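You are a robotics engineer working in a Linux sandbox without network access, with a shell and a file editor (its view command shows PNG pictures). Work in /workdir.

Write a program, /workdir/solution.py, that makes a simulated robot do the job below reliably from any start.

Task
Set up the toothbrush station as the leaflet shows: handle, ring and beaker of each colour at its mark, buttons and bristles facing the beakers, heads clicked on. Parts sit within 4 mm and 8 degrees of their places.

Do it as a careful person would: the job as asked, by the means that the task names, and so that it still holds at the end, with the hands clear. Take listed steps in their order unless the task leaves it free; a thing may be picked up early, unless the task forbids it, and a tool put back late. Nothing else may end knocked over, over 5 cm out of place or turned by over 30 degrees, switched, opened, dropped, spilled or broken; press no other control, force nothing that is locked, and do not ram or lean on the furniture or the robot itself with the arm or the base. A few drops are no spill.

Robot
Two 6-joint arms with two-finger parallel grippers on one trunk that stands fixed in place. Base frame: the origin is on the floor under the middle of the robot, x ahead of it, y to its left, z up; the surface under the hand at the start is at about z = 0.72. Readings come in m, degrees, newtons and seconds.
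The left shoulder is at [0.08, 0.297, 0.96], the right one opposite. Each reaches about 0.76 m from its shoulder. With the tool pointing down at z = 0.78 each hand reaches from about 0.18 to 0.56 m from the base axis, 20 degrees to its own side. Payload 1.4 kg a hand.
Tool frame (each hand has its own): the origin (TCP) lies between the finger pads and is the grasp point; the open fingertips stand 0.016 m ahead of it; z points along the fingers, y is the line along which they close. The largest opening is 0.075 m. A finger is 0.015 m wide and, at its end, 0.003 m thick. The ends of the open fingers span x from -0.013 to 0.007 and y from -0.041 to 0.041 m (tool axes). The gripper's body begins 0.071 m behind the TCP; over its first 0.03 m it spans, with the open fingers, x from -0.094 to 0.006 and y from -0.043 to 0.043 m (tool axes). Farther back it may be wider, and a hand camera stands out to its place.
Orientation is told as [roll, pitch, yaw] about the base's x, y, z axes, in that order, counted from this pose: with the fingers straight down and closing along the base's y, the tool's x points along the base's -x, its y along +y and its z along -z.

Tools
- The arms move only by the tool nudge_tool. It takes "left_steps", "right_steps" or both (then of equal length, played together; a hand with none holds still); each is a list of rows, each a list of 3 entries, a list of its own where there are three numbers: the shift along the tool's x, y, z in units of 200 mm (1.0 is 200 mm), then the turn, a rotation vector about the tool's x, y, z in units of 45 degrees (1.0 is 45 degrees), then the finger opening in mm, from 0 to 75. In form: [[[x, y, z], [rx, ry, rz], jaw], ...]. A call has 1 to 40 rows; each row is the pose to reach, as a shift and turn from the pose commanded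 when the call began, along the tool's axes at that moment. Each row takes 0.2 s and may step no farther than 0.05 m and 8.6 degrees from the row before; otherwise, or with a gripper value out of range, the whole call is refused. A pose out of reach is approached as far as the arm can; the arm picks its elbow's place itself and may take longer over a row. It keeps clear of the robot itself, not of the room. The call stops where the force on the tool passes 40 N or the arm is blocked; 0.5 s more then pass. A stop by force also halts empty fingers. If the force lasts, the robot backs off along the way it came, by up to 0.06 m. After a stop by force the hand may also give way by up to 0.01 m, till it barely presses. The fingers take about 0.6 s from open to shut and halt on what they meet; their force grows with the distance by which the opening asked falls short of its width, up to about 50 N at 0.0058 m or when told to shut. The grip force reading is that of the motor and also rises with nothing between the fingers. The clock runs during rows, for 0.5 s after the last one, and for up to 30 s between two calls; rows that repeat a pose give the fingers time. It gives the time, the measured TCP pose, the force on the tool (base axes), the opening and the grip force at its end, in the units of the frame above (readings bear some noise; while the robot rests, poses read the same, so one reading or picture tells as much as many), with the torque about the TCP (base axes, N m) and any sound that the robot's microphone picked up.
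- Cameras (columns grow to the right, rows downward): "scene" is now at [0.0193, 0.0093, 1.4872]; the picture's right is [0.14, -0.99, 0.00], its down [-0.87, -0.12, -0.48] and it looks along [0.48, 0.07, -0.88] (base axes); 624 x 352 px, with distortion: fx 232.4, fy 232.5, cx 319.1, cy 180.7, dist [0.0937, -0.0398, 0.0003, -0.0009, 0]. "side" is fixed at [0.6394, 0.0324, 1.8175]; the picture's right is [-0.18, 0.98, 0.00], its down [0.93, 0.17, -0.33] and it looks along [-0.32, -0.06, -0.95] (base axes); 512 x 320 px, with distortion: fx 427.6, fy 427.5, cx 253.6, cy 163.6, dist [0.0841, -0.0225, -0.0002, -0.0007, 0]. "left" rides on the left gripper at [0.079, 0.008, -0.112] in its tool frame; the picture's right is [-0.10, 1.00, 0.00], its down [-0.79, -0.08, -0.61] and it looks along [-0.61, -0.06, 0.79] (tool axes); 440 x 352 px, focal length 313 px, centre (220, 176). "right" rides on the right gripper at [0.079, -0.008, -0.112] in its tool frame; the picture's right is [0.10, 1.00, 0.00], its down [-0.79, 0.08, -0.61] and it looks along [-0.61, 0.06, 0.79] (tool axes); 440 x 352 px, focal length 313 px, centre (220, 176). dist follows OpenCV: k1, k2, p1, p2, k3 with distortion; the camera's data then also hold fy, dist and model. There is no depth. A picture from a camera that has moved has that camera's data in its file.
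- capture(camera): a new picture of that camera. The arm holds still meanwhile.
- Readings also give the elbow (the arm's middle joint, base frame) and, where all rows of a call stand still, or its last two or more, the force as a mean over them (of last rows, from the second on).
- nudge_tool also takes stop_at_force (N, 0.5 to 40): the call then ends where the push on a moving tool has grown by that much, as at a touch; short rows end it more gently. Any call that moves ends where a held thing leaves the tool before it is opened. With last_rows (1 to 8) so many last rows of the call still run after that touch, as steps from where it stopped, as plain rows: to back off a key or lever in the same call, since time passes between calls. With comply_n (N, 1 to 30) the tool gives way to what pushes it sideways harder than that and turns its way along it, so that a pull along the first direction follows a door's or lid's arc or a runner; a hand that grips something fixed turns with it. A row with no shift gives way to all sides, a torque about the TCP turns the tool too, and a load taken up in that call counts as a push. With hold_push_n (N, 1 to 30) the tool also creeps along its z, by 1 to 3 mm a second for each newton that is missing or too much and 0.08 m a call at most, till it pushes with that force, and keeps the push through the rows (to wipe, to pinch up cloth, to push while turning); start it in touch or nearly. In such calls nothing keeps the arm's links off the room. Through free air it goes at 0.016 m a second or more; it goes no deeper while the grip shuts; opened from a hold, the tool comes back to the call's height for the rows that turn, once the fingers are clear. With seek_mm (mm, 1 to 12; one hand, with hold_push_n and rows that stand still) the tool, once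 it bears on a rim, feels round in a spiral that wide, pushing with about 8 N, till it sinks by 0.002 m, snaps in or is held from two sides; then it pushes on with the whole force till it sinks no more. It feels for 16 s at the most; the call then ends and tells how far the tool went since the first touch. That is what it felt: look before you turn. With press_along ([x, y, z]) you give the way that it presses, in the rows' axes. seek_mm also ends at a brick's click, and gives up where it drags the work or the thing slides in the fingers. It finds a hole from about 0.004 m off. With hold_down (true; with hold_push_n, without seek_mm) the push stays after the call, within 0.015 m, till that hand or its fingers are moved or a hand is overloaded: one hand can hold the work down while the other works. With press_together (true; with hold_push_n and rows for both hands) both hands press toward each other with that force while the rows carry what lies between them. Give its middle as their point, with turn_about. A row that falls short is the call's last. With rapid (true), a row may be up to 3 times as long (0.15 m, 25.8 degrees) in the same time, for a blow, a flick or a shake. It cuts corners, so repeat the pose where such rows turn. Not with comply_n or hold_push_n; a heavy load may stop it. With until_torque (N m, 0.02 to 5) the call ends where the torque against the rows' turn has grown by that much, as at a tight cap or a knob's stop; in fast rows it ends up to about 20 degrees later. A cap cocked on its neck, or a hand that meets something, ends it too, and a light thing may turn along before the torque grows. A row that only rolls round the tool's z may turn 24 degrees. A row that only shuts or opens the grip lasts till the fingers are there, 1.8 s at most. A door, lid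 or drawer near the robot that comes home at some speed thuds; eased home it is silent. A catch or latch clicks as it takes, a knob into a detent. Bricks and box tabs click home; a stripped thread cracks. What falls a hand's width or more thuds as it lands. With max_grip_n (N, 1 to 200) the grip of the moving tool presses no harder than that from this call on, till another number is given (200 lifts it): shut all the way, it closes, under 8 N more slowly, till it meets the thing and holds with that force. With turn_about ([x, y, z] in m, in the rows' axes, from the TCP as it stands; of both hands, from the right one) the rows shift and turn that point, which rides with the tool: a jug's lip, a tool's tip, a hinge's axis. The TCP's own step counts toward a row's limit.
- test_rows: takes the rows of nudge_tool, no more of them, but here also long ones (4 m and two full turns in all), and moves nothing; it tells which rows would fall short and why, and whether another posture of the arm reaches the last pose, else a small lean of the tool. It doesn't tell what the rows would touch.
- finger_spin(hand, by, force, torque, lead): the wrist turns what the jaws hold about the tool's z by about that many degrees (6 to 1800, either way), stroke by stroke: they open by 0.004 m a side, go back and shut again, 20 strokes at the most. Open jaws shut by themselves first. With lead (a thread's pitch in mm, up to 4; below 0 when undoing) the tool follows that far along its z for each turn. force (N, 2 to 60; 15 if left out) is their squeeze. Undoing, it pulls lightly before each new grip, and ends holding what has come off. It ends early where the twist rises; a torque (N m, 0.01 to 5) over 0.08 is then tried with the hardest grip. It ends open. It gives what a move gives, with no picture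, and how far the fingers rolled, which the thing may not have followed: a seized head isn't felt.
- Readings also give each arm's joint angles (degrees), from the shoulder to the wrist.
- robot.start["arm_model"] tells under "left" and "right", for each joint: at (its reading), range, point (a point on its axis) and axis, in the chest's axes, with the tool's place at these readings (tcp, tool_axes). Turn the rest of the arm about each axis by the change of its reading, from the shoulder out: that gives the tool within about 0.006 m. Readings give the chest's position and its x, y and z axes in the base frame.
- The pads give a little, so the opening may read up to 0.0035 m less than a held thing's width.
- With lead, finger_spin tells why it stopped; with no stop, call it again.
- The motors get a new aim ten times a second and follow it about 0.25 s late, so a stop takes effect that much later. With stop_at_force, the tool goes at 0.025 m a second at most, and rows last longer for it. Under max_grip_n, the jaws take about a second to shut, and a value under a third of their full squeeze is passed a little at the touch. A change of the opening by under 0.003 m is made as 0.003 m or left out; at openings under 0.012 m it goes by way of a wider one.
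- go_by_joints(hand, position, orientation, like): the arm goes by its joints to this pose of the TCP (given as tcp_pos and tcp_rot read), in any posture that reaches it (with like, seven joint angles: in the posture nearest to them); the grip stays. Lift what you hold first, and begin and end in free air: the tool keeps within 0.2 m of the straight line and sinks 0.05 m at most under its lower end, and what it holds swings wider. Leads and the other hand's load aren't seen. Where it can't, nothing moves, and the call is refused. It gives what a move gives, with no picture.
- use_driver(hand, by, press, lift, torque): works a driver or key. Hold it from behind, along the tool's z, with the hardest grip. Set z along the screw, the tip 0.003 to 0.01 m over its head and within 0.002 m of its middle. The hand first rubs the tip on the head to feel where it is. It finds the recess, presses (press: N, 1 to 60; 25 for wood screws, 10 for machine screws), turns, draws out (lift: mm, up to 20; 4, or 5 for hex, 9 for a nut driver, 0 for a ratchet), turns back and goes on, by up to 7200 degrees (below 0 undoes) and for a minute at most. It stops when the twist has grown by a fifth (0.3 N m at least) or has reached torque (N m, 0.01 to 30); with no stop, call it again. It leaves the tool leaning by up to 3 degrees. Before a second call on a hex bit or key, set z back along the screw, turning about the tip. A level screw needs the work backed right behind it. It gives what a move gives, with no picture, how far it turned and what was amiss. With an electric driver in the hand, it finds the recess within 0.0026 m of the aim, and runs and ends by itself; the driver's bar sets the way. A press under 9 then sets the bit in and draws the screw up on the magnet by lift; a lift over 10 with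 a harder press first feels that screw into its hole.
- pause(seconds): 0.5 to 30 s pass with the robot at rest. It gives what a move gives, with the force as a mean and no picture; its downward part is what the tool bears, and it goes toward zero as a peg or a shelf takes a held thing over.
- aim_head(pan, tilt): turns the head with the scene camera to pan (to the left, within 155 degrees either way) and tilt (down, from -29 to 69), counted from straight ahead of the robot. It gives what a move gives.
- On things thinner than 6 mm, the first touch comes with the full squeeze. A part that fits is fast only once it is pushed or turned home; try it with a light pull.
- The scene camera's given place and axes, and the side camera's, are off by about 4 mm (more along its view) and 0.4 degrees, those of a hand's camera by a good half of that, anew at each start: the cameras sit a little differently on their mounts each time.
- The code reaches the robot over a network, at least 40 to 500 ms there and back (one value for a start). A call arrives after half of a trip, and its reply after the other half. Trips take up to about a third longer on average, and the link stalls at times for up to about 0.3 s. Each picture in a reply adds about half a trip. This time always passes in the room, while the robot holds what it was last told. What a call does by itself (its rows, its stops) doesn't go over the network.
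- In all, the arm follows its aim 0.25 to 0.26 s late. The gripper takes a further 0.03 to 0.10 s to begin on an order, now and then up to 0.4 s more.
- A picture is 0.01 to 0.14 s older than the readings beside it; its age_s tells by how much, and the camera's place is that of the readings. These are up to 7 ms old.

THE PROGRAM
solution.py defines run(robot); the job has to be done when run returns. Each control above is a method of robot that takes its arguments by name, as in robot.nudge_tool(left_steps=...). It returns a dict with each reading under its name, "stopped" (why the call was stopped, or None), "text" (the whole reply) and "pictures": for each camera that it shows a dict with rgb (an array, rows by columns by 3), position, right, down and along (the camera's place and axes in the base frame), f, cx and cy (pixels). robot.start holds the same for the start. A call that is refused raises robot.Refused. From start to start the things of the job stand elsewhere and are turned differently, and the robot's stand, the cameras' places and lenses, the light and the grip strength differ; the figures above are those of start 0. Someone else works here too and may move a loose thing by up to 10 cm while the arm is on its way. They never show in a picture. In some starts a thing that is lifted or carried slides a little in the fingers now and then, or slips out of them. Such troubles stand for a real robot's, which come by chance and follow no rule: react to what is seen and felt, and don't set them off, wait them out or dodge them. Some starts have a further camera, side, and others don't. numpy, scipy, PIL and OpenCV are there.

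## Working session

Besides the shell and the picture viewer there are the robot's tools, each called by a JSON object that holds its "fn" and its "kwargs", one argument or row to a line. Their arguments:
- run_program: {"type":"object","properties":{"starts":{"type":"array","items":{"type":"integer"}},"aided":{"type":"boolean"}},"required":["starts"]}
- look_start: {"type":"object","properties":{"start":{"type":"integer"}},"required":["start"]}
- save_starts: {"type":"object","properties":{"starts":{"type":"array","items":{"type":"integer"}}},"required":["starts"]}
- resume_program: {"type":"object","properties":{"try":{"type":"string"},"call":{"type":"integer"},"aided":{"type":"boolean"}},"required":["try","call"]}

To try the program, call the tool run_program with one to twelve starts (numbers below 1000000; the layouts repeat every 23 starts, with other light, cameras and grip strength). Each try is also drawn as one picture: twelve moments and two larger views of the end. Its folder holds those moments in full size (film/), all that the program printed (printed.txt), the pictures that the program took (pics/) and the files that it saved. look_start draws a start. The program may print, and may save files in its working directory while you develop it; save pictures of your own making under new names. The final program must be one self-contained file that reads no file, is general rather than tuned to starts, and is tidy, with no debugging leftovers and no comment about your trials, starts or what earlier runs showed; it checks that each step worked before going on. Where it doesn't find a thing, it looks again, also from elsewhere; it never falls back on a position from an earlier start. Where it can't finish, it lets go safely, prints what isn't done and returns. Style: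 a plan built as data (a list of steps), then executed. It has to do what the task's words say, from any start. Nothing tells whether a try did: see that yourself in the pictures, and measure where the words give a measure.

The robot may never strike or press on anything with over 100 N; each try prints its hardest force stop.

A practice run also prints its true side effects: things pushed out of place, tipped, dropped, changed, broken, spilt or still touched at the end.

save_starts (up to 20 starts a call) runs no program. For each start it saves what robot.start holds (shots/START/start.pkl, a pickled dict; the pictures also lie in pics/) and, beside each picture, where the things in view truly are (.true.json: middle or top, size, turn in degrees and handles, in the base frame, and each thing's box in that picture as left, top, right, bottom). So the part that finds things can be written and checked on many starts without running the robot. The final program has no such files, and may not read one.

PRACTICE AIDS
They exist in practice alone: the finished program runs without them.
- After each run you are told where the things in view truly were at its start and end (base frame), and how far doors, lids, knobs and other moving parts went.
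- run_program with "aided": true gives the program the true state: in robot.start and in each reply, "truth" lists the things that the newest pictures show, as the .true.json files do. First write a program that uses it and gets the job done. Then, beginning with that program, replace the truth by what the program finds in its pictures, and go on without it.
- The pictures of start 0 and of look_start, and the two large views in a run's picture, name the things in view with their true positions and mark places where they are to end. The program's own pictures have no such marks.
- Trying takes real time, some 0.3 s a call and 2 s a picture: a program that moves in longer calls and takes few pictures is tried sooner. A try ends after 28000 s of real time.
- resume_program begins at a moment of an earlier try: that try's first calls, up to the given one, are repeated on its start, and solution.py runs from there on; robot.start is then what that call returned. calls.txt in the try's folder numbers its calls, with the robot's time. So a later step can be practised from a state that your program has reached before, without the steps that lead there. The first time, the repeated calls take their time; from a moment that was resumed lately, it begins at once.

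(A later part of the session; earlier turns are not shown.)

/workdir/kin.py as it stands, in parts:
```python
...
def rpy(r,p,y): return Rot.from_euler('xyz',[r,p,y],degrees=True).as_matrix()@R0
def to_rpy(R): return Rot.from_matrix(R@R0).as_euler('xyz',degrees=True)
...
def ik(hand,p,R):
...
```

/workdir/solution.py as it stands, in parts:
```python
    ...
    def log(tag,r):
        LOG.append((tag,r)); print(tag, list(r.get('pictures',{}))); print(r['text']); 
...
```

View /workdir/v/a.png

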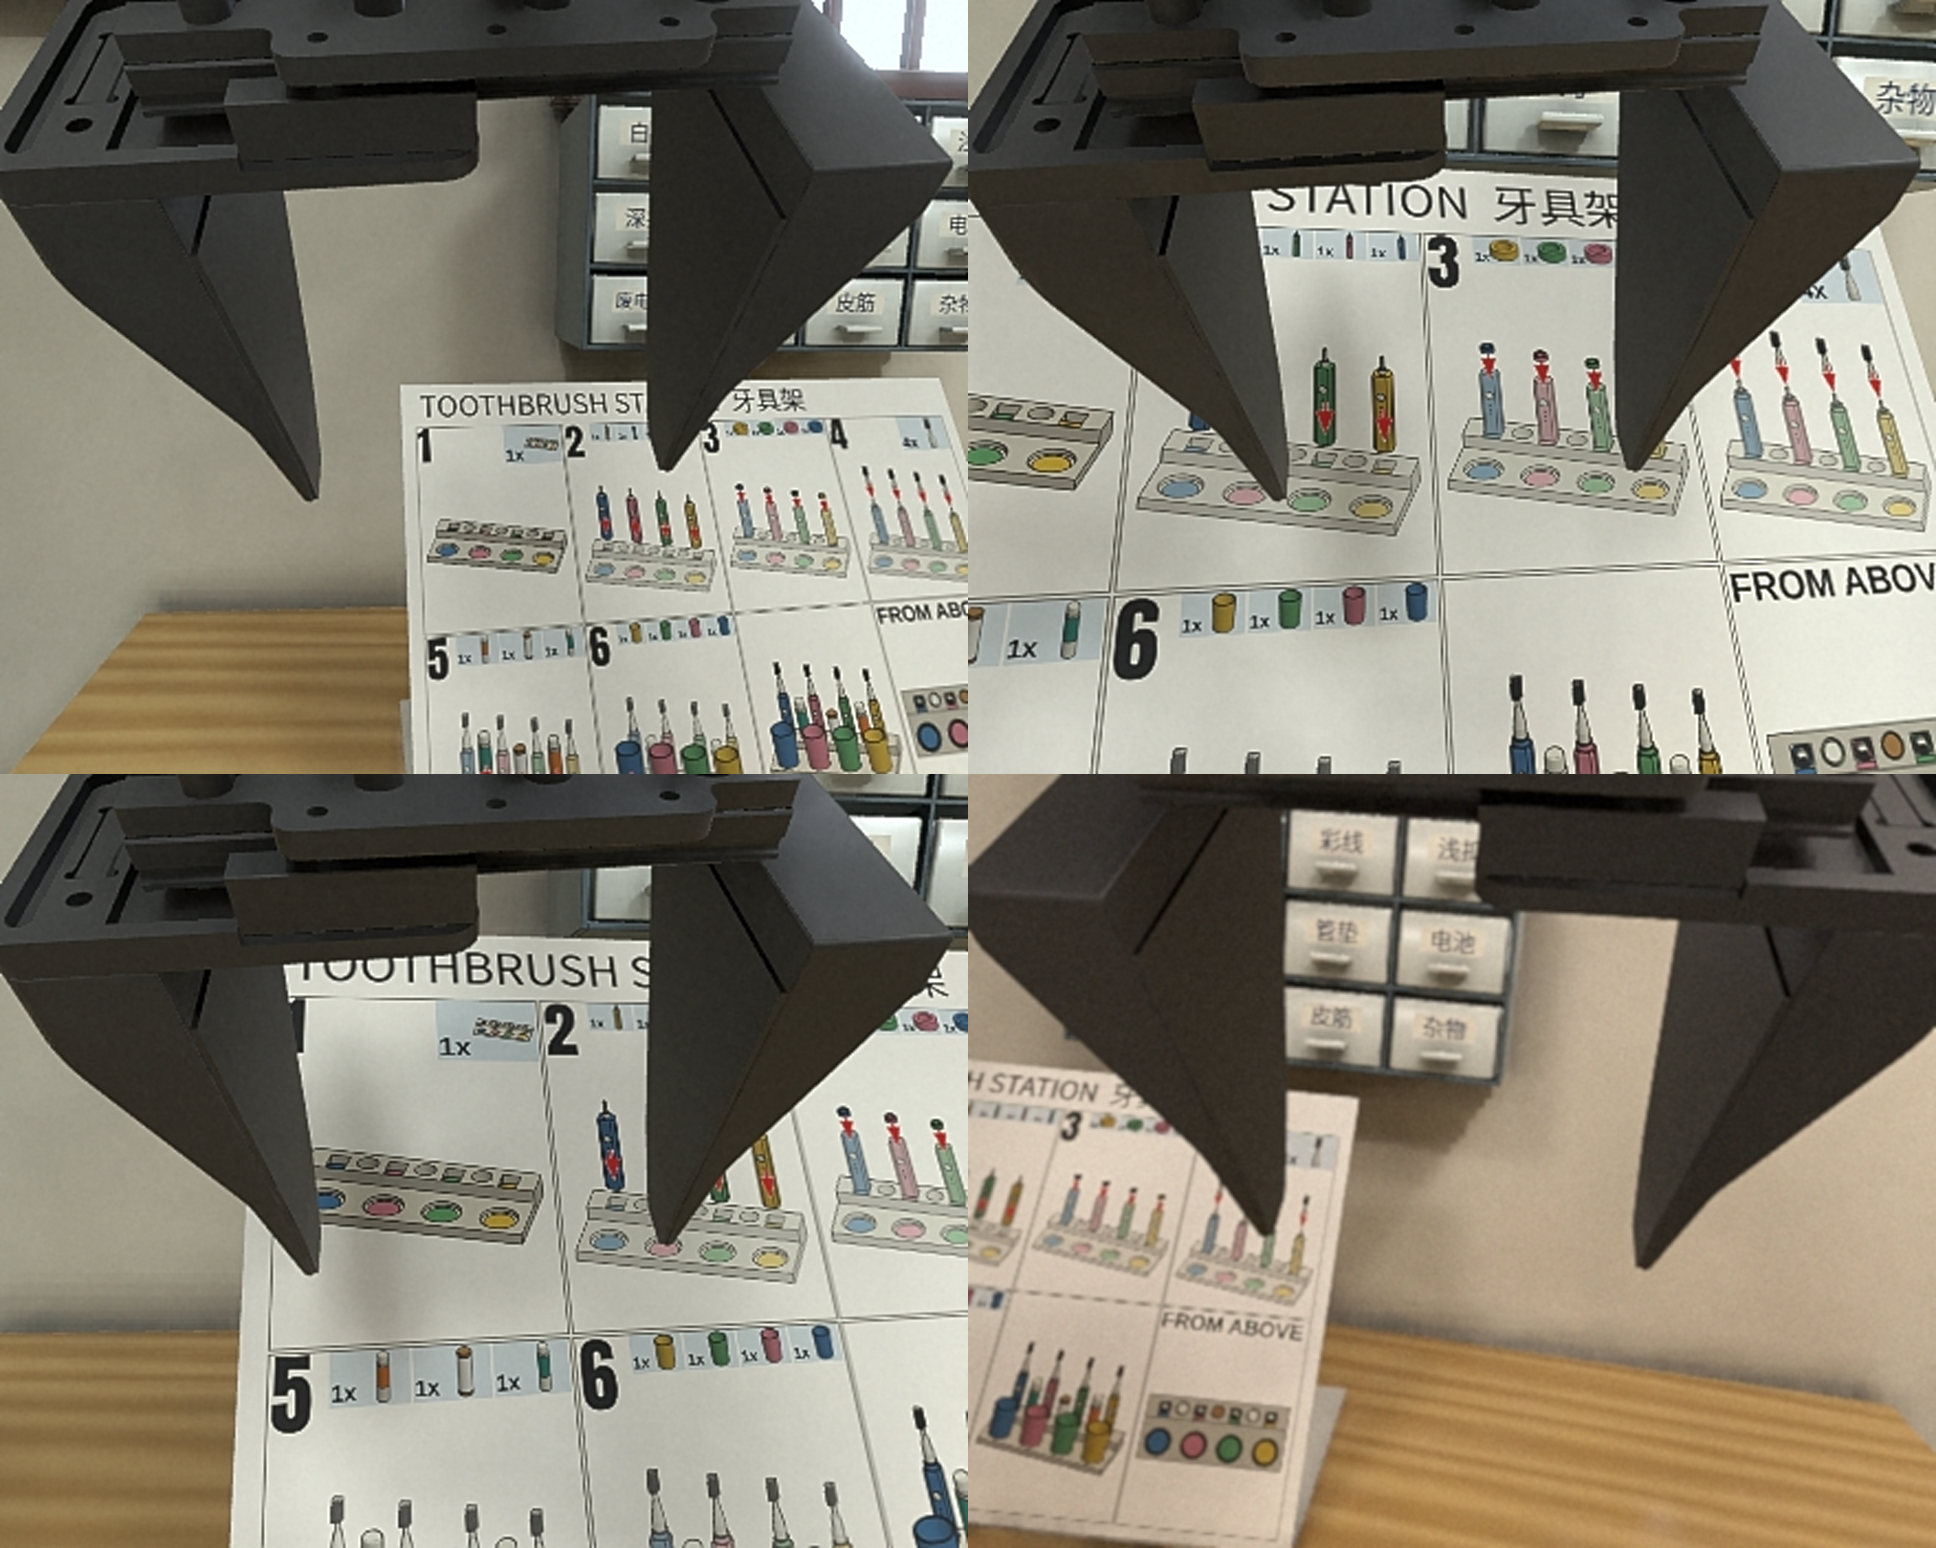

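View /workdir/v/b.png

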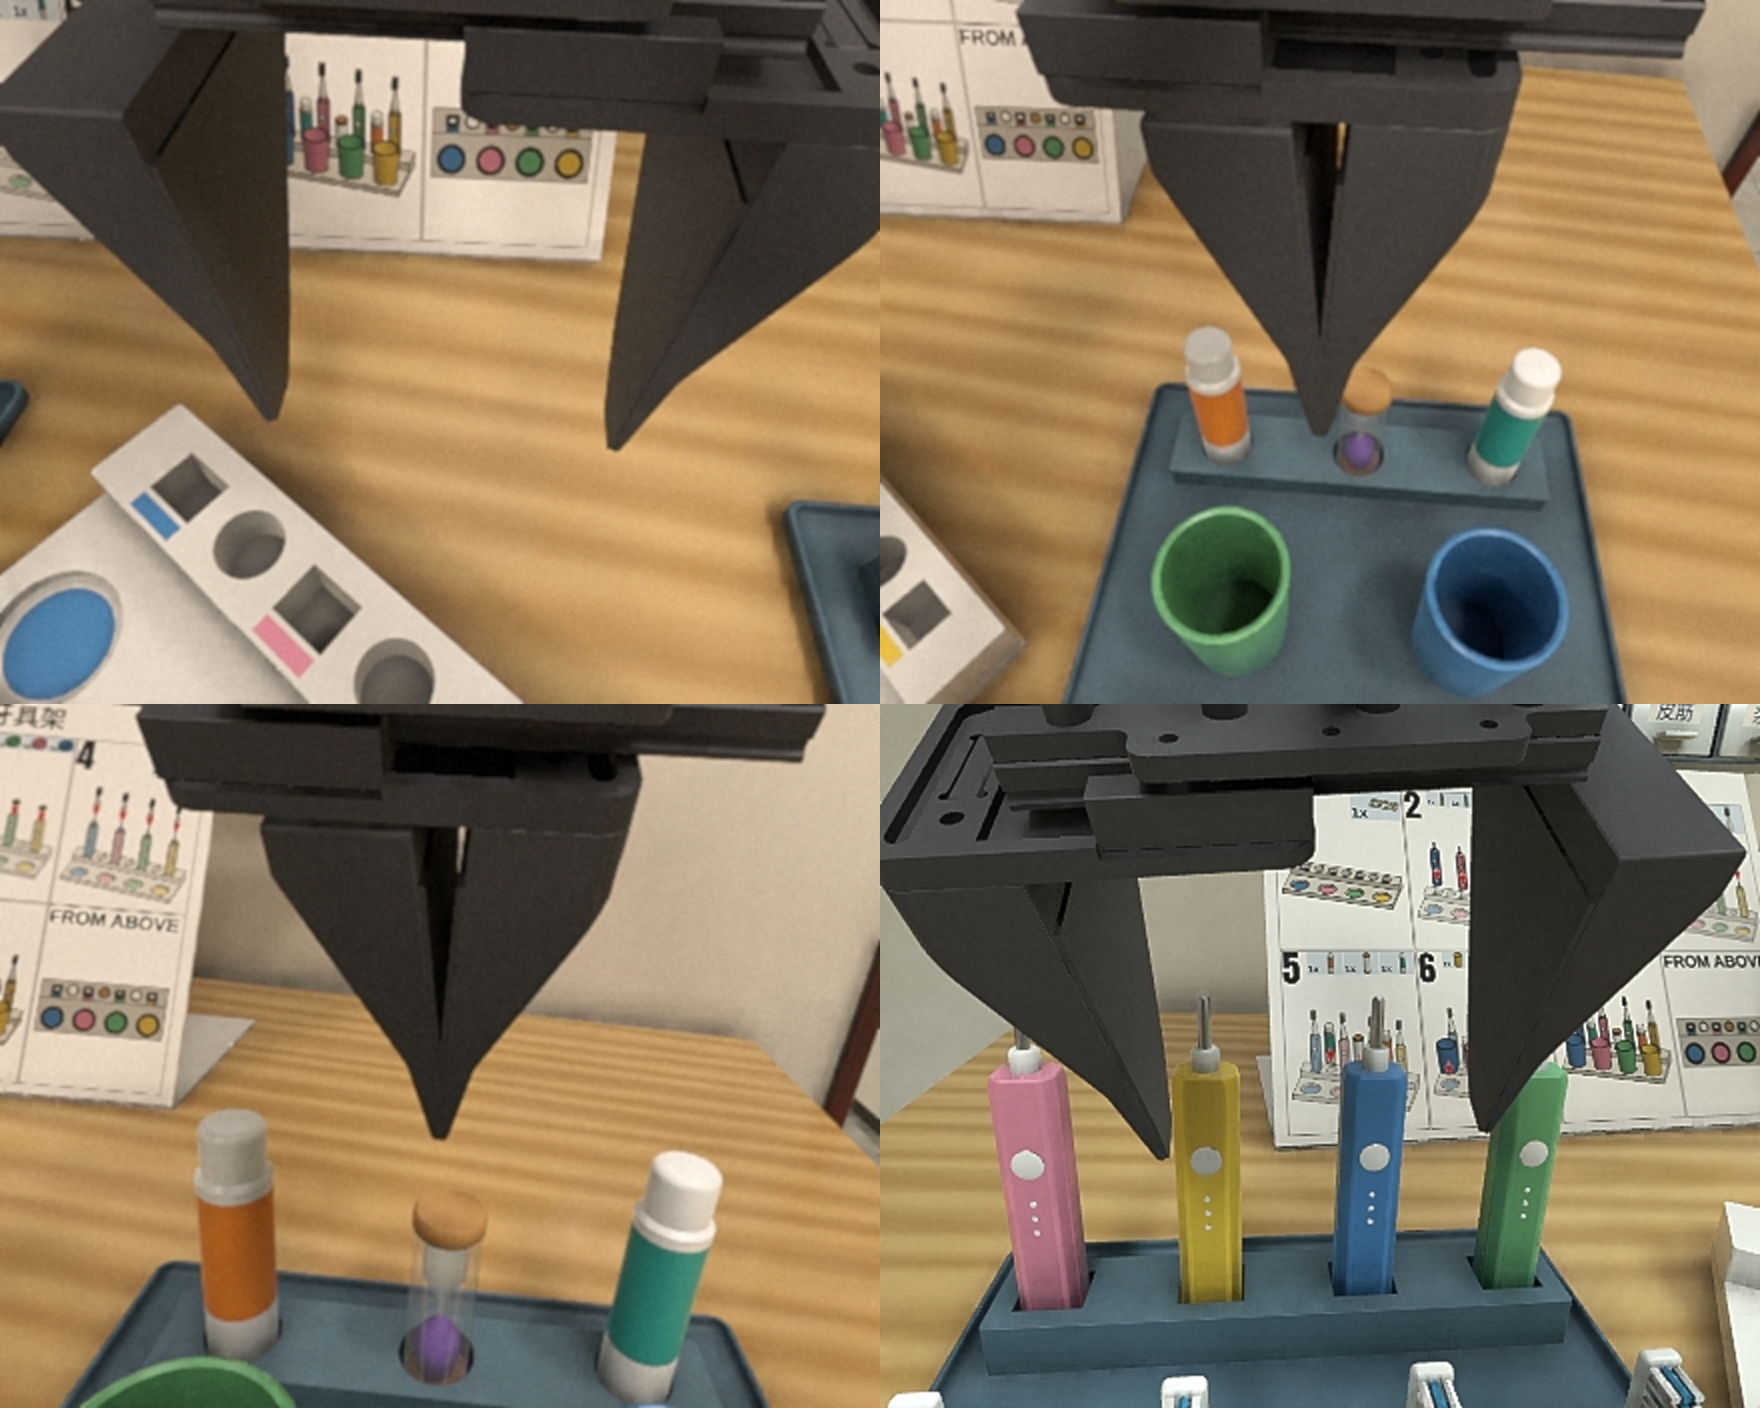

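```bash
cd /workdir; cat > devlib.py <<'E'
import pickle
LOG=[]
class Arm:
    def __init__(s,robot,h):
        s.robot,s.h=robot,h; s.take(robot.start); s.cp,s.cR=s.p.copy(),s.R.copy(); s.jaw=75
    def take(s,r):
        h=s.h; s.r=r; s.p=np.array(r[h+'_tcp_pos']); s.R=rpy(*r[h+'_tcp_rot']); s.q=np.array(r[h+'_joint angles']); s.F=np.array(r[h+'_contact_force'])
    def rec(s,tag,r):
        s.take(r); LOG.append(dict(tag=tag,h=s.h,cp=s.cp.copy(),cR=s.cR.copy(),r=r)); return r
    def go(s,p,R):
        r=s.robot.go_by_joints(hand=s.h,position=[float(x) for x in p],orientation=[float(x) for x in to_rpy(R)])
        s.cp,s.cR=np.array(p,float),R; return s.rec('go',r)
    def rows(s,poses,tag='rows',**kw):
        rows=[[ [float(x) for x in s.cR.T@(p-s.cp)/.2],[float(x) for x in Rot.from_matrix(s.cR.T@R).as_rotvec(degrees=True)/45],float(s.jaw)] for p,R in poses]
        r=s.robot.nudge_tool(**{s.h+'_steps':rows},**kw)
        s.cp,s.cR=np.array(poses[-1][0],float),poses[-1][1]
        if r['stopped']: print('STOP',r['stopped'])
        return s.rec(tag,r)
    def line(s,p,R=None,step=.03,hold=0,tag='line',**kw):
        R=s.cR if R is None else R; p=np.array(p,float)
        rv=Rot.from_matrix(s.cR.T@R).as_rotvec()
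        n=int(max(1,np.ceil(np.linalg.norm(p-s.cp)/step),np.ceil(np.degrees(np.linalg.norm(rv))/7)))
        P=[(s.cp+(p-s.cp)*k/n,s.cR@Rot.from_rotvec(rv*k/n).as_matrix()) for k in range(1,n+1)]
        return s.rows(P+[P[-1]]*hold,tag,**kw)
    def grip(s,jaw,**kw):
        s.jaw=jaw; return s.rows([(s.cp,s.cR)],'grip',**kw)
    def cap(s,tag='cap'):
        return s.rec(tag,s.robot.capture(camera=s.h))
    def show(s,t=''):
        r=s.r;h=s.h
        print(t,np.round(s.p*1000,1),r[h+'_tcp_rot'],'err',np.round((s.p-s.cp)*1000,1),'F',s.F,'w',r[h+'_width'],r[h+'_finger_force'],r['stopped'],r.get('sound',''))
LIM=np.array([[-148,173],[-88,118],[-1,1],[20,175],[-86,86],[4,176],[-116,116]])
def ok(h,p,R):
    a=ik(h,np.array(p),R)
    return a is not None and (a[0]>=LIM[:,0]).all() and (a[0]<=LIM[:,1]).all()
CAMP={'left':np.array([.079,.008,-.112]),'right':np.array([.079,-.008,-.112])}
def look_pose(target,dist,yaw,pitch,h,up=14):
    R=rpy(0,-pitch,yaw); a=np.radians(37.6-up); d=R@np.array([-np.sin(a),0,np.cos(a)])
    return np.array(target)-dist*d-R@CAMP[h],R
def truth(r,name):
    for t in r['truth']:
        if name in t['name']: return t
def dump(): pickle.dump(LOG,open('log.pkl','wb'))
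E
cat kin.py devlib.py > solution.py; cat >> solution.py <<'E'
def run(robot):
    np.set_printoptions(precision=2,suppress=True)
    rng=np.random.default_rng(0)
    B=truth(robot.start,'base'); c=np.array(B['centre'])
    arms={h:Arm(robot,h) for h in ('left','right')}
    for h,s in (('left',1),('right',-1)):
        a=arms[h]; a.go([.35,.33*s,1.02],rpy(0,-25,0))
    for h,s in (('left',1),('right',-1)):
        a=arms[h]; n=0
        a.line([.33,.1*s,1.02],rpy(0,-25,0))
        for k in range(2000):
            p,R=look_pose(c+rng.uniform(-.04,.04,3)*[1,1,0],rng.uniform(.24,.36),rng.uniform(-70,30)*s,rng.uniform(-10,45),h)
            R=R@Rot.from_rotvec([rng.uniform(-.15,.15),0,0]).as_matrix()
            if not ok(h,p,R) or p[2]<.84 or abs(p[1])>.13 or p[0]<.2 or (p+R@CAMP[h])[2]<.93: continue
            if not all(ok(h,a.cp+(p-a.cp)*t,a.cR@Rot.from_rotvec(Rot.from_matrix(a.cR.T@R).as_rotvec()*t).as_matrix()) for t in np.linspace(0,1,10)): continue
            a.line(p,R); a.show('view'); a.cap('view'); n+=1
            if n>=20: break
        a.line([.38,.03*s,.90],rpy(0,-35,-20*s)); a.show()
        if h=='left':
          for ax in range(3):
            for d in [1]*8+[-1]*14+[1]*8:
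                p=a.cp.copy(); p[ax]+=d*.0007; a.line(p,tag='step'); a.show('step%d %d'%(ax,d))
        a.line([.35,.33*s,1.02],rpy(0,-25,0))
    a=arms['right']; y=np.radians(B['yaw']); back=np.array([-np.sin(y),np.cos(y),0])
    g=c+.041*back; yaw=B['yaw']+180
    a.line([.36,-.1,.95],rpy(0,-15,20))
    a.line([g[0],g[1],.80],rpy(0,0,yaw)); a.cap()
    a.line([g[0],g[1],.757],step=.01); a.show('down'); a.cap()
    a.grip(0); a.show('grip'); a.cap()
    a.line([g[0],g[1],.78],step=.005); a.show('lift'); a.cap()
    a.line([g[0]+.03,g[1]+.02,.78],rpy(0,0,yaw+60),step=.005); a.show('turn'); a.cap()
    a.line([g[0]+.03,g[1]+.02,.757],step=.005); a.show('set');
    a.grip(75); a.line(a.cp+[0,0,.05]); a.cap()
    a.line([.36,-.1,.95],rpy(0,-15,20))
    robot.capture(camera='scene')
    dump()
E
```

```text
(no output)
```

{"fn": "run_program", "kwargs": {
  "starts": [1],
  "aided": true
}}

```text
start 1: the program crashed; ended at 7 s after 5 calls; force stops 0; side effects: none; picture: runs/005_start1/film.png
truly, at the start (base frame, m): toothbrush station base middle [0.38, -0.003, 0.737], turned -121.0 degrees; blue brush handle middle [0.466, 0.283, 0.796], turned -88.0 degrees; blue marker ring middle [0.246, 0.348, 0.729], turned -158.0 degrees; pink brush handle middle [0.462, 0.407, 0.796], turned -88.0 degrees; pink marker ring middle [0.276, 0.236, 0.729], turned 62.0 degrees; green brush handle middle [0.468, 0.221, 0.796], turned -88.0 degrees; green marker ring middle [0.306, 0.377, 0.729], turned 146.0 degrees; yellow brush handle middle [0.464, 0.345, 0.796], turned -88.0 degrees; yellow marker ring middle [0.326, 0.269, 0.729], turned 9.0 degrees; blue rinsing beaker middle [0.39, -0.371, 0.764], turned -86.0 degrees; pink rinsing beaker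 middle [0.287, -0.268, 0.764], turned -86.0 degrees; green rinsing beaker middle [0.382, -0.262, 0.764], turned -86.0 degrees; yellow rinsing beaker middle [0.295, -0.378, 0.764], turned -86.0 degrees; mint toothpaste dispenser middle [0.484, -0.385, 0.779], turned -86.0 degrees; sand timer middle [0.479, -0.31, 0.766], turned -86.0 degrees; orange toothpaste dispenser middle [0.474, -0.236, 0.779], turned -86.0 degrees
truly, at the end (base frame, m): toothbrush station base middle [0.38, -0.003, 0.737], turned -121.0 degrees; blue brush handle middle [0.466, 0.283, 0.796], turned -88.0 degrees; blue marker ring middle [0.246, 0.348, 0.729], turned -158.0 degrees; pink marker ring middle [0.276, 0.236, 0.729], turned 62.0 degrees; green brush handle middle [0.468, 0.221, 0.796], turned -88.0 degrees; green marker ring middle [0.306, 0.377, 0.729], turned 146.0 degrees; yellow brush handle middle [0.464, 0.345, 0.796], turned -88.0 degrees; yellow marker ring middle [0.326, 0.269, 0.729], turned 9.0 degrees; blue rinsing beaker middle [0.39, -0.371, 0.764], turned -86.0 degrees; pink rinsing beaker middle [0.287, -0.268, 0.764], turned -86.0 degrees; green rinsing beaker middle [0.382, -0.262, 0.764], turned -86.0 degrees; yellow rinsing beaker middle [0.295, -0.378, 0.764], turned -86.0 degrees; mint toothpaste dispenser middle [0.484, -0.385, 0.779], turned -86.0 degrees; sand timer middle [0.479, -0.31, 0.766], turned -86.0 degrees; orange toothpaste dispenser middle [0.474, -0.236, 0.779], turned -86.0 degrees; brush head middle [0.365, 0.404, 0.76], turned -88.0 degrees
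view [331.5  19.6 890.7] [8.3, -12.9, -39.7] err [-0.2  3.   0.6] F [-3.6  6.2 -0.7] w 0.075 0.0 None 
Traceback (most recent call last):
  File "solution.py", line 88, in run
    a.line(p,R); a.show('view'); a.cap('view'); n+=1
                                 ~~~~~^^^^^^^^
  File "solution.py", line 57, in cap
    return s.rec(tag,s.robot.capture(camera=s.h))
           ~~~~~^^^^^^^^^^^^^^^^^^^^^^^^^^^^^^^^^
  File "solution.py", line 38, in rec
    s.take(r); LOG.append(dict(tag=tag,h=s.h,cp=s.cp.copy(),cR=s.cR.copy(),r=r)); return r
    ~~~~~~^^^
  File "solution.py", line 36, in take
    h=s.h; s.r=r; s.p=np.array(r[h+'_tcp_pos']); s.R=rpy(*r[h+'_tcp_rot']); s.q=np.array(r[h+'_joint angles']); s.F=np.array(r[h+'_contact_force'])
                               ~^^^^^^^^^^^^^^
KeyError: 'left_tcp_pos'
```

```bash
cd /workdir; for f in devlib.py solution.py; do python3 - $f <<'E'
import sys
s=open(sys.argv[1]).read()
s=s.replace("        return s.rec(tag,s.robot.capture(camera=s.h))","        r=s.robot.capture(camera=s.h); LOG.append(dict(tag=tag,h=s.h,cp=s.cp.copy(),cR=s.cR.copy(),r=s.r,pic=r['pictures'][s.h],truth=r.get('truth'))); return r")
open(sys.argv[1],'w').write(s)
E
done
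```

```text
(no output)
```

{"fn": "run_program", "kwargs": {
  "starts": [1],
  "aided": true
}}

```text
start 1: the program ran to its end; ended at 191 s after 195 calls; force stops 0; side effects: none; picture: runs/006_start1/film.png
truly, at the start (base frame, m): toothbrush station base middle [0.38, -0.003, 0.737], turned -121.0 degrees; blue brush handle middle [0.466, 0.283, 0.796], turned -88.0 degrees; blue marker ring middle [0.246, 0.348, 0.729], turned -158.0 degrees; pink brush handle middle [0.462, 0.407, 0.796], turned -88.0 degrees; pink marker ring middle [0.276, 0.236, 0.729], turned 62.0 degrees; green brush handle middle [0.468, 0.221, 0.796], turned -88.0 degrees; green marker ring middle [0.306, 0.377, 0.729], turned 146.0 degrees; yellow brush handle middle [0.464, 0.345, 0.796], turned -88.0 degrees; yellow marker ring middle [0.326, 0.269, 0.729], turned 9.0 degrees; blue rinsing beaker middle [0.39, -0.371, 0.764], turned -86.0 degrees; pink rinsing beaker middle [0.287, -0.268, 0.764], turned -86.0 degrees; green rinsing beaker middle [0.382, -0.262, 0.764], turned -86.0 degrees; yellow rinsing beaker middle [0.295, -0.378, 0.764], turned -86.0 degrees; mint toothpaste dispenser middle [0.484, -0.385, 0.779], turned -86.0 degrees; sand timer middle [0.479, -0.31, 0.766], turned -86.0 degrees; orange toothpaste dispenser middle [0.474, -0.236, 0.779], turned -86.0 degrees
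truly, at the end (base frame, m): toothbrush station base middle [0.47, -0.013, 0.737], turned -118.0 degrees; blue brush handle middle [0.466, 0.283, 0.796], turned -88.0 degrees; blue marker ring middle [0.246, 0.348, 0.729], turned -158.0 degrees; pink brush handle middle [0.462, 0.407, 0.796], turned -88.0 degrees; pink marker ring middle [0.276, 0.236, 0.729], turned 62.0 degrees; green brush handle middle [0.468, 0.221, 0.796], turned -88.0 degrees; green marker ring middle [0.306, 0.377, 0.729], turned 146.0 degrees; yellow brush handle middle [0.464, 0.345, 0.796], turned -88.0 degrees; yellow marker ring middle [0.326, 0.269, 0.729], turned 9.0 degrees; blue rinsing beaker middle [0.39, -0.371, 0.764], turned -86.0 degrees; pink rinsing beaker middle [0.287, -0.268, 0.764], turned -86.0 degrees; green rinsing beaker middle [0.382, -0.262, 0.764], turned -86.0 degrees; yellow rinsing beaker middle [0.295, -0.378, 0.764], turned -86.0 degrees; mint toothpaste dispenser middle [0.484, -0.385, 0.779], turned -86.0 degrees; sand timer middle [0.479, -0.31, 0.766], turned -86.0 degrees; orange toothpaste dispenser middle [0.474, -0.236, 0.779], turned -86.0 degrees
ew [260.3  64.7 921. ] [-5.7, -16.3, -9.8] err [-0.7 -0.5 -3.1] F [-1.8 -6.1 -2.6] w 0.075 0.0 None 
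view [350.5  26.9 847.6] [3.0, -11.3, -13.5] err [ 1.1 -0.   1.5] F [-3.3 -3.9  0.6] w 0.075 0.1 None 
view [337.7 -37.7 918.2] [1.3, -9.9, 47.4] err [ 0.1  1.  -1.9] F [1.2 2.5 0.2] w 0.075 0.0 None 
view [359.8 -61.1 871.3] [1.1, -15.9, 62.3] err [ 0.7  0.5 -0.7] F [5.  4.5 0.7] w 0.075 0.1 None 
view [292.3 -11.5 883.2] [-5.2, -19.2, -12.7] err [-0.3 -0.9 -0.1] F [-0.3 -0.9 -0.2] w 0.075 0.0 None 
view [348.9  -0.8 875.6] [-1.5, -14.2, -5.5] err [-0.2 -0.4  1. ] F [-5.1 -4.6 -0.5] w 0.075 0.0 None 
view [345.5  -0.7 903.5] [-6.9, 0.7, 67.1] err [ 1.3 -0.4  1.5] F [0.8 2.5 1.1] w 0.075 0.0 None 
view [334.7   1.3 861. ] [-8.4, -11.3, 12.8] err [-0.9 -0.3 -2.4] F [ 1.9  4.2 -0.5] w 0.075 0.1 None 
view [366.6 -86.8 910.8] [-3.9, -6.9, 56.2] err [-0.1  0.6 -2.9] F [-1.5 -1.4 -1.6] w 0.075 0.0 None 
view [303.1 -30.1 910.9] [4.3, -15.9, 11.6] err [ 0.1 -0.4 -0.7] F [2.5 2.  0.4] w 0.075 0.0 None 
view [334.3 -26.7 868.5] [0.9, 3.5, -27.3] err [-0.1 -0.1  1. ] F [-2.2 -1.8  0.1] w 0.075 0.0 None 
view [342.4 -16.7 920.3] [2.4, 5.2, -3.2] err [ 1.3 -1.7  0.8] F [-8.8 -5.8 -1.7] w 0.075 0.0 None 
view [362.3   6.7 867.7] [-5.8, 1.3, -24.5] err [-0.8 -1.7  1. ] F [-3.8 -2.9 -0.3] w 0.075 0.0 None 
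view [382.1  38.2 867. ] [1.4, 5.0, -5.1] err [ 0.  -1.   0.6] F [-8.9 -8.4 -1.2] w 0.075 0.0 None 
view [351.3 -60.4 849.9] [-8.2, -7.5, 69.2] err [ 0.2 -1.3 -1.4] F [ 0.6  2.  -0.1] w 0.075 0.0 None 
view [265.4  85.7 891.2] [2.7, -24.7, -19.1] err [0.3 0.3 1.2] F [2.7 5.  1.1] w 0.075 0.1 None 
view [271.8  64.1 882. ] [0.0, -16.7, -14.1] err [ 0.3 -0.1 -2. ] F [ 0.7  3.8 -0.6] w 0.075 0.0 None 
view [267.5 -24.6 922.6] [-1.5, -10.5, 2.1] err [-0.4  1.5 -1.6] F [2.1 5.2 1.4] w 0.075 0.0 None 
view [325.7 -14.1 914.9] [-0.2, 3.2, 50.9] err [-1.6  0.4  0.7] F [-6.8 -6.4 -2.2] w 0.075 0.0 None 
 [378.9 -28.9 898.8] [0.0, -34.7, 20.5] err [-1.1  1.1 -1.2] F [4.2 5.5 0.5] w 0.075 0.2 None 
down [416.6 -23.7 759.9] [-0.2, -0.1, 58.8] err [1.5 0.4 2.9] F [-0.1 -0.7  0.3] w 0.075 0.2 None 
grip [415.2 -24.  757.8] [-0.1, 0.0, 59.0] err [0.1 0.1 0.8] F [ 0.3  0.2 -0.3] w 0.0 43.1 None 
lift [414.2 -25.2 775.6] [0.1, 0.6, 59.0] err [-0.9 -1.1 -4.4] F [ 1.7  0.6 -1.9] w 0.0 43.1 None 
turn [444.8  -5.4 777.3] [0.4, 0.1, 118.7] err [-0.3 -1.3 -2.7] F [ 7.1  5.1 -2.3] w 0.0 43.0 None 
set [446.3  -3.4 760.2] [-0.3, -0.1, 118.8] err [1.2 0.7 3.2] F [0.1 0.1 2.5] w 0.0 42.8 None
```

```bash
cd /workdir; grep step runs/006_start1/printed.txt | cut -c1-110 | awk '{print}' | head -95; python3 - <<'E'
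import pickle
L=pickle.load(open('runs/006_start1/log.pkl','rb'))
for i,e in enumerate(L):
    if 'pic' in e:
        t=[t for t in e['truth'] if 'base' in t['name']]
        print(i,e['h'][0],e['r']['time_s'],t[0]['centre'][:2] if t else None,end='; ')
E
```

```text
step0 1 [381.4  29.6 899.6] [-0.1, -34.9, -19.8] err [ 0.7 -0.4 -0.4] F [ 1.7 -0.7  0.3] w 0.075 0.0 None 
step0 1 [381.5  29.4 899.7] [-0.1, -34.9, -19.7] err [ 0.1 -0.6 -0.3] F [ 0.   0.8 -0.3] w 0.075 0.0 None 
step0 1 [382.   29.9 899.7] [0.0, -34.9, -19.8] err [-0.1 -0.1 -0.3] F [-1.6  1.6 -0.2] w 0.075 0.1 None 
step0 1 [382.   29.8 899.7] [0.0, -34.9, -19.8] err [-0.8 -0.2 -0.3] F [-0.9 -0.2  0. ] w 0.075 0.1 None 
step0 1 [382.2  30.2 899.6] [0.0, -34.9, -19.8] err [-1.3  0.2 -0.4] F [ 0.3 -0.5 -1. ] w 0.075 0.0 None 
step0 1 [382.5  30.1 899.7] [0.0, -34.9, -19.8] err [-1.7  0.1 -0.3] F [-1.1  1.2 -0.7] w 0.075 0.0 None 
step0 1 [383.1  30.7 899.8] [0.1, -34.9, -20.0] err [-1.8  0.7 -0.2] F [-1.5  0.1  0. ] w 0.075 0.0 None 
step0 1 [383.8  29.8 900.1] [0.1, -35.0, -19.9] err [-1.8 -0.2  0.1] F [-1.3  0.9 -0.7] w 0.075 0.1 None 
step0 -1 [383.8  29.8 900.1] [0.1, -35.0, -19.9] err [-1.1 -0.2  0.1] F [-1.5  1.1  1.2] w 0.075 0.2 None 
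step0 -1 [383.6  29.6 900.2] [0.1, -35.0, -20.0] err [-0.6 -0.4  0.2] F [-0.1 -0.4  0.2] w 0.075 0.0 None 
step0 -1 [383.5  29.5 900.1] [0.1, -35.0, -20.0] err [ 0.  -0.5  0.1] F [ 0.8 -0.3  0.1] w 0.075 0.0 None 
step0 -1 [383.5  29.5 900.1] [0.1, -35.0, -20.0] err [ 0.7 -0.5  0.1] F [-0.6  0.   0.4] w 0.075 0.0 None 
step0 -1 [383.1  29.4 900.1] [0.1, -35.0, -20.0] err [ 1.  -0.6  0.1] F [-0.2 -1.2  1.3] w 0.075 0.0 None 
step0 -1 [381.3  30.  899.1] [0.2, -34.8, -20.2] err [-0.1  0.  -0.9] F [-0.4  0.2 -0.7] w 0.075 0.0 None 
step0 -1 [380.8  30.3 898.8] [0.2, -34.8, -20.2] err [ 0.1  0.3 -1.2] F [ 1.7 -1.2 -0.5] w 0.075 0.1 None 
step0 -1 [380.9  30.4 898.7] [0.2, -34.8, -20.2] err [ 0.9  0.4 -1.3] F [ 1.6 -1.2  0.3] w 0.075 0.1 None 
step0 -1 [380.3  29.9 898.8] [0.2, -34.8, -20.1] err [ 1.  -0.1 -1.2] F [ 1.2 -1.6  0. ] w 0.075 0.1 None 
step0 -1 [379.2  30.1 898.7] [0.2, -34.7, -20.1] err [ 0.6  0.1 -1.3] F [ 1.7 -0.8  0.1] w 0.075 0.1 None 
step0 -1 [379.2  30.2 898.6] [0.2, -34.7, -20.1] err [ 1.3  0.2 -1.4] F [ 0.3 -1.4  0.1] w 0.075 0.1 None 
step0 -1 [378.2  30.9 899.2] [0.1, -34.8, -20.1] err [ 1.   0.9 -0.8] F [ 1.7 -0.6  0.1] w 0.075 0.0 None 
step0 -1 [377.5  30.  899.1] [0.1, -34.8, -20.1] err [ 1.   0.  -0.9] F [ 0.8 -0.7  0.3] w 0.075 0.0 None 
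step0 -1 [377.2  30.4 898.9] [0.1, -34.8, -20.1] err [ 1.4  0.4 -1.1] F [ 1.  -0.9 -0.5] w 0.075 0.1 None 
step0 1 [377.1  30.4 898.9] [0.1, -34.8, -20.1] err [ 0.6  0.4 -1.1] F [ 1.6 -1.   0.1] w 0.075 0.1 None 
step0 1 [377.4  30.8 898.8] [0.1, -34.8, -20.1] err [ 0.2  0.8 -1.2] F [ 1.6  0.2 -0.2] w 0.075 0.0 None 
step0 1 [378.   31.4 898.8] [0.1, -34.7, -19.9] err [ 0.1  1.4 -1.2] F [-0.4  1.2 -0.1] w 0.075 0.0 None 
step0 1 [377.6  30.9 898.9] [0.1, -34.8, -20.0] err [-1.   0.9 -1.1] F [-0.4  0.6  0.3] w 0.075 0.1 None 
step0 1 [378.7  30.9 899.6] [0.1, -34.9, -19.9] err [-0.6  0.9 -0.4] F [-2.9  1.6 -0.4] w 0.075 0.0 None 
step0 1 [378.5  30.6 899.7] [0.1, -34.9, -19.9] err [-1.5  0.6 -0.3] F [-1.1  0.9 -0.4] w 0.075 0.1 None 
step0 1 [379.4  30.2 899.6] [0.1, -34.9, -19.9] err [-1.3  0.2 -0.4] F [-1.2  1.  -0.5] w 0.075 0.1 None 
step0 1 [380.1  29.7 899.6] [0.0, -34.9, -19.9] err [-1.3 -0.3 -0.4] F [-0.4  1.   0.4] w 0.075 0.1 None 
step1 1 [380.4  30.1 899.6] [0.1, -34.9, -19.9] err [-1.  -0.6 -0.4] F [-1.5  0.8  0.5] w 0.075 0.2 None 
step1 1 [380.8  30.6 899.6] [0.1, -34.9, -19.9] err [-0.6 -0.8 -0.4] F [-0.2 -0.6  0.2] w 0.075 0.0 None 
step1 1 [381.1  31.4 899.6] [0.2, -34.9, -20.0] err [-0.3 -0.7 -0.4] F [ 0.7 -1.1  0.2] w 0.075 0.1 None 
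step1 1 [380.5  32.  898.5] [0.3, -34.8, -20.0] err [-0.9 -0.8 -1.5] F [ 0.2 -1.4  0. ] w 0.075 0.0 None 
step1 1 [381.2  32.6 898.7] [0.3, -34.8, -20.0] err [-0.2 -0.9 -1.3] F [ 0.9 -1.   0.3] w 0.075 0.0 None 
step1 1 [380.4  33.4 898. ] [0.3, -34.7, -20.0] err [-1.  -0.8 -2. ] F [ 0.5 -0.5  0.6] w 0.075 0.2 None 
step1 1 [381.1  33.7 898.4] [0.3, -34.7, -20.0] err [-0.3 -1.2 -1.6] F [ 1.  -1.1  0.3] w 0.075 0.1 None 
step1 1 [381.2  35.4 897.9] [0.3, -34.7, -20.1] err [-0.2 -0.2 -2.1] F [ 3.6 -3.7  0.4] w 0.075 0.0 None 
step1 -1 [380.5  34.6 897.7] [0.4, -34.7, -20.2] err [-0.9 -0.3 -2.3] F [ 0.1  0.9 -1.3] w 0.075 0.2 None 
step1 -1 [380.5  34.6 897.8] [0.4, -34.7, -20.2] err [-0.9  0.4 -2.2] F [ 0.2 -0.5 -0.5] w 0.075 0.0 None 
step1 -1 [380.6  34.6 897.8] [0.4, -34.7, -20.2] err [-0.8  1.1 -2.2] F [-0.6  1.  -0.2] w 0.075 0.0 None 
step1 -1 [380.8  33.7 898.7] [0.3, -34.9, -20.2] err [-0.6  0.9 -1.3] F [-1.2  1.7  0.2] w 0.075 0.2 None 
step1 -1 [380.7  33.1 899. ] [0.2, -34.9, -20.1] err [-0.7  1.  -1. ] F [-0.7  1.1 -0.6] w 0.075 0.0 None 
step1 -1 [381.7  31.8 900.1] [0.1, -35.0, -20.1] err [0.3 0.4 0.1] F [-0.4  1.3  0.5] w 0.075 0.1 None 
step1 -1 [381.7  31.  900.6] [0.0, -35.1, -20.1] err [0.3 0.3 0.6] F [-0.4  1.2 -0.4] w 0.075 0.1 None 
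step1 -1 [381.8  31.  900.7] [0.0, -35.1, -20.1] err [0.4 1.  0.7] F [-0.2  1.4 -0.2] w 0.075 0.0 None 
step1 -1 [381.8  29.4 900.7] [0.0, -35.1, -20.0] err [0.4 0.1 0.7] F [-1.   2.2 -1.5] w 0.075 0.1 None 
step1 -1 [381.8  29.4 900.8] [0.0, -35.1, -20.0] err [0.4 0.8 0.8] F [-0.4  1.5  0.1] w 0.075 0.0 None 
step1 -1 [380.9  28.4 900.4] [0.0, -35.1, -20.0] err [-0.5  0.5  0.4] F [-0.2  1.3 -0.4] w 0.075 0.1 None 
step1 -1 [381.1  27.  901.1] [0.0, -35.1, -20.0] err [-0.3 -0.2  1.1] F [-3.2  5.1 -0.7] w 0.075 0.0 None 
step1 -1 [381.   26.6 901. ] [0.0, -35.1, -20.0] err [-0.4  0.1  1. ] F [-0.6  2.  -0.1] w 0.075 0.0 None 
step1 -1 [381.1  26.6 901. ] [0.0, -35.1, -20.0] err [-0.3  0.8  1. ] F [-0.6  1.  -1.1] w 0.075 0.1 None 
step1 1 [381.   26.5 900.6] [0.0, -35.1, -20.0] err [-0.4 -0.   0.6] F [-1.4  0.7 -0.4] w 0.075 0.1 None 
step1 1 [381.2  26.8 900.6] [0.0, -35.1, -19.9] err [-0.2 -0.4  0.6] F [-0.1  1.2  0. ] w 0.075 0.1 None 
step1 1 [381.8  27.2 900.5] [0.0, -35.1, -19.9] err [ 0.4 -0.7  0.5] F [ 0.  -0.5  0.2] w 0.075 0.0 None 
step1 1 [381.6  27.3 900.5] [0.0, -35.1, -19.9] err [ 0.2 -1.3  0.5] F [ 0.7 -1.4  0.1] w 0.075 0.1 None 
step1 1 [381.6  27.3 900.4] [0.0, -35.1, -19.9] err [ 0.2 -2.   0.4] F [ 1.3 -0.1 -0.6] w 0.075 0.1 None 
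step1 1 [381.4  27.8 900.1] [0.1, -35.0, -20.1] err [ 0.  -2.2  0.1] F [ 3.9 -3.2  1.4] w 0.075 0.1 None 
step1 1 [381.5  29.8 898.4] [0.2, -34.8, -20.0] err [ 0.1 -0.9 -1.6] F [ 0.8 -1.5  0. ] w 0.075 0.1 None 
step1 1 [381.1  30.3 897.9] [0.3, -34.8, -20.0] err [-0.3 -1.1 -2.1] F [ 0.5 -0.8 -0.6] w 0.075 0.1 None 
step2 1 [381.   30.8 898.2] [0.3, -34.8, -20.0] err [-0.4 -0.6 -2.5] F [-1.4  1.6 -1.3] w 0.075 0.0 None 
step2 1 [381.   30.9 898.4] [0.3, -34.8, -20.0] err [-0.4 -0.5 -3. ] F [-1.1  0.1 -1.2] w 0.075 0.1 None 
step2 1 [380.7  30.8 899.6] [0.3, -34.8, -20.0] err [-0.7 -0.6 -2.5] F [-0.6 -1.  -2.5] w 0.075 0.0 None 
step2 1 [380.6  30.9 900.1] [0.3, -34.7, -20.0] err [-0.8 -0.5 -2.7] F [ 0.8  0.3 -1.9] w 0.075 0.1 None 
step2 1 [380.7  31.2 900.3] [0.3, -34.7, -20.0] err [-0.7 -0.2 -3.2] F [-0.9  0.4 -0.9] w 0.075 0.0 None 
step2 1 [380.5  31.3 900.4] [0.3, -34.7, -20.0] err [-0.9 -0.1 -3.8] F [-0.1 -0.8 -0.2] w 0.075 0.0 None 
step2 1 [380.3  31.7 901.9] [0.3, -34.7, -20.0] err [-1.1  0.3 -3. ] F [-0.6 -0.3 -1. ] w 0.075 0.1 None 
step2 1 [380.3  31.7 901.8] [0.3, -34.7, -20.0] err [-1.1  0.3 -3.8] F [-0.6 -0.3 -1.1] w 0.075 0.1 None 
step2 -1 [380.4  31.7 901.9] [0.3, -34.7, -20.0] err [-1.   0.3 -3. ] F [-1.4 -0.7 -1.2] w 0.075 0.1 None 
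step2 -1 [380.6  31.7 902.1] [0.3, -34.7, -20.0] err [-0.8  0.3 -2.1] F [ 1.4 -3.5  0.5] w 0.075 0.0 None 
step2 -1 [380.5  31.5 902.1] [0.3, -34.7, -20.0] err [-0.9  0.1 -1.4] F [ 0.  -0.3 -0.5] w 0.075 0.0 None 
step2 -1 [380.8  31.4 902.2] [0.2, -34.8, -20.0] err [-0.6  0.  -0.6] F [-0.5 -0.5 -0.4] w 0.075 0.0 None 
step2 -1 [381.4  30.8 902.3] [0.2, -34.9, -20.0] err [ 0.  -0.6  0.2] F [ 0.2 -0.2  0.1] w 0.075 0.2 None 
step2 -1 [381.   31.1 901.1] [0.2, -34.9, -20.0] err [-0.4 -0.3 -0.3] F [ 1.1 -0.4  0.1] w 0.075 0.0 None 
step2 -1 [381.   31.1 901.1] [0.2, -34.9, -20.0] err [-0.4 -0.3  0.4] F [-0.6 -0.1  0.6] w 0.075 0.1 None 
step2 -1 [381.5  30.6 901.3] [0.1, -35.1, -19.9] err [ 0.1 -0.8  1.3] F [ 0.2 -0.4  0.3] w 0.075 0.1 None 
step2 -1 [381.2  30.4 901. ] [0.1, -35.1, -19.9] err [-0.2 -1.   1.7] F [0.4 0.3 0.4] w 0.075 0.1 None 
step2 -1 [381.1  31.2 900.1] [0.1, -35.1, -19.9] err [-0.3 -0.2  1.5] F [0.5 0.  0.6] w 0.075 0.0 None 
step2 -1 [381.1  31.2 899.9] [0.1, -35.1, -19.9] err [-0.3 -0.2  2. ] F [-2.   1.4  0.4] w 0.075 0.0 None 
step2 -1 [381.6  30.9 898.5] [0.1, -35.1, -20.0] err [ 0.2 -0.5  1.3] F [-0.8 -0.4  0.3] w 0.075 0.1 None 
step2 -1 [381.5  30.7 898.5] [0.1, -35.1, -20.0] err [ 0.1 -0.7  2. ] F [-0.7 -0.4  1.3] w 0.075 0.1 None 
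step2 -1 [381.3  31.  897.2] [0.1, -35.1, -20.0] err [-0.1 -0.4  1.4] F [0.5 0.  0.8] w 0.075 0.2 None 
step2 1 [381.4  31.1 897.2] [0.1, -35.1, -20.0] err [ 0.  -0.3  0.7] F [-2.5  2.  -2.2] w 0.075 0.1 None 
step2 1 [381.3  30.9 897.2] [0.1, -35.1, -20.0] err [-0.1 -0.5  0. ] F [-0.5  0.5  0.1] w 0.075 0.0 None 
step2 1 [381.3  31.1 897.2] [0.2, -35.1, -20.0] err [-0.1 -0.3 -0.7] F [-0.5  1.2 -1.1] w 0.075 0.0 None 
step2 1 [380.8  31.3 897.1] [0.2, -35.0, -20.0] err [-0.6 -0.1 -1.5] F [-0.6  0.4 -0.9] w 0.075 0.1 None 
step2 1 [380.6  31.6 897. ] [0.3, -34.9, -20.1] err [-0.8  0.2 -2.3] F [-3.3  1.6 -1.4] w 0.075 0.1 None 
step2 1 [381.   31.9 898.3] [0.3, -34.9, -20.0] err [-0.4  0.5 -1.7] F [-1.5 -0.1 -0.8] w 0.075 0.0 None 
step2 1 [380.9  31.7 898.2] [0.3, -34.9, -20.1] err [-0.5  0.3 -2.5] F [-0.6 -0.6 -0.2] w 0.075 0.0 None 
step2 1 [380.3  32.  898.3] [0.3, -34.8, -20.1] err [-1.1  0.6 -3.1] F [ 0.2  0.1 -1.3] w 0.075 0.2 None 
4 l 6.4 [0.38, -0.003]; 6 l 8.1 [0.38, -0.003]; 8 l 9.2 [0.38, -0.003]; 10 l 10.8 [0.38, -0.003]; 12 l 12.9 [0.38, -0.003]; 14 l 15.2 [0.38, -0.003]; 16 l 17.5 [0.38, -0.003]; 18 l 18.7 [0.38, -0.003]; 20 l 21.2 [0.38, -0.003]; 22 l 22.4 [0.38, -0.003]; 24 l 24.4 [0.38, -0.003]; 26 l 26.3 [0.38, -0.003]; 28 l 28.3 [0.38, -0.003]; 30 l 30.9 [0.38, -0.003]; 32 l 32.2 [0.38, -0.003]; 34 l 33.7 [0.38, -0.003]; 36 l 35.5 [0.38, -0.003]; 38 l 36.7 [0.38, -0.003]; 40 l 38.3 [0.38, -0.003]; 42 l 40.9 [0.38, -0.003]; 137 r 124.6 [0.38, -0.003]; 139 r 126.4 [0.38, -0.003]; 141 r 128.2 [0.38, -0.003]; 143 r 130.8 [0.38, -0.003]; 145 r 132.2 [0.38, -0.003]; 147 r 135.4 [0.38, -0.003]; 149 r 136.6 [0.38, -0.003]; 151 r 139.6 [0.38, -0.003]; 153 r 142.2 [0.38, -0.003]; 155 r 144.4 [0.38, -0.003]; 157 r 146.6 [0.38, -0.003]; 159 r 148.8 [0.38, -0.003];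 161 r 150.5 [0.38, -0.003]; 163 r 152.1 [0.38, -0.003]; 165 r 153.8 [0.38, -0.003]; 167 r 156.8 [0.38, -0.003]; 169 r 160.2 [0.38, -0.003]; 171 r 161.4 [0.38, -0.003]; 173 r 163.0 [0.38, -0.003]; 175 r 165.4 [0.38, -0.003]; 180 r 174.9 [0.443, -0.009]; 182 r 176.7 [0.47, -0.013]; 184 r 178.1 [0.47, -0.013]; 186 r 179.9 [0.47, -0.013]; 188 r 182.5 [0.47, -0.013]; 192 r 186.6 [0.47, -0.013]; 
```

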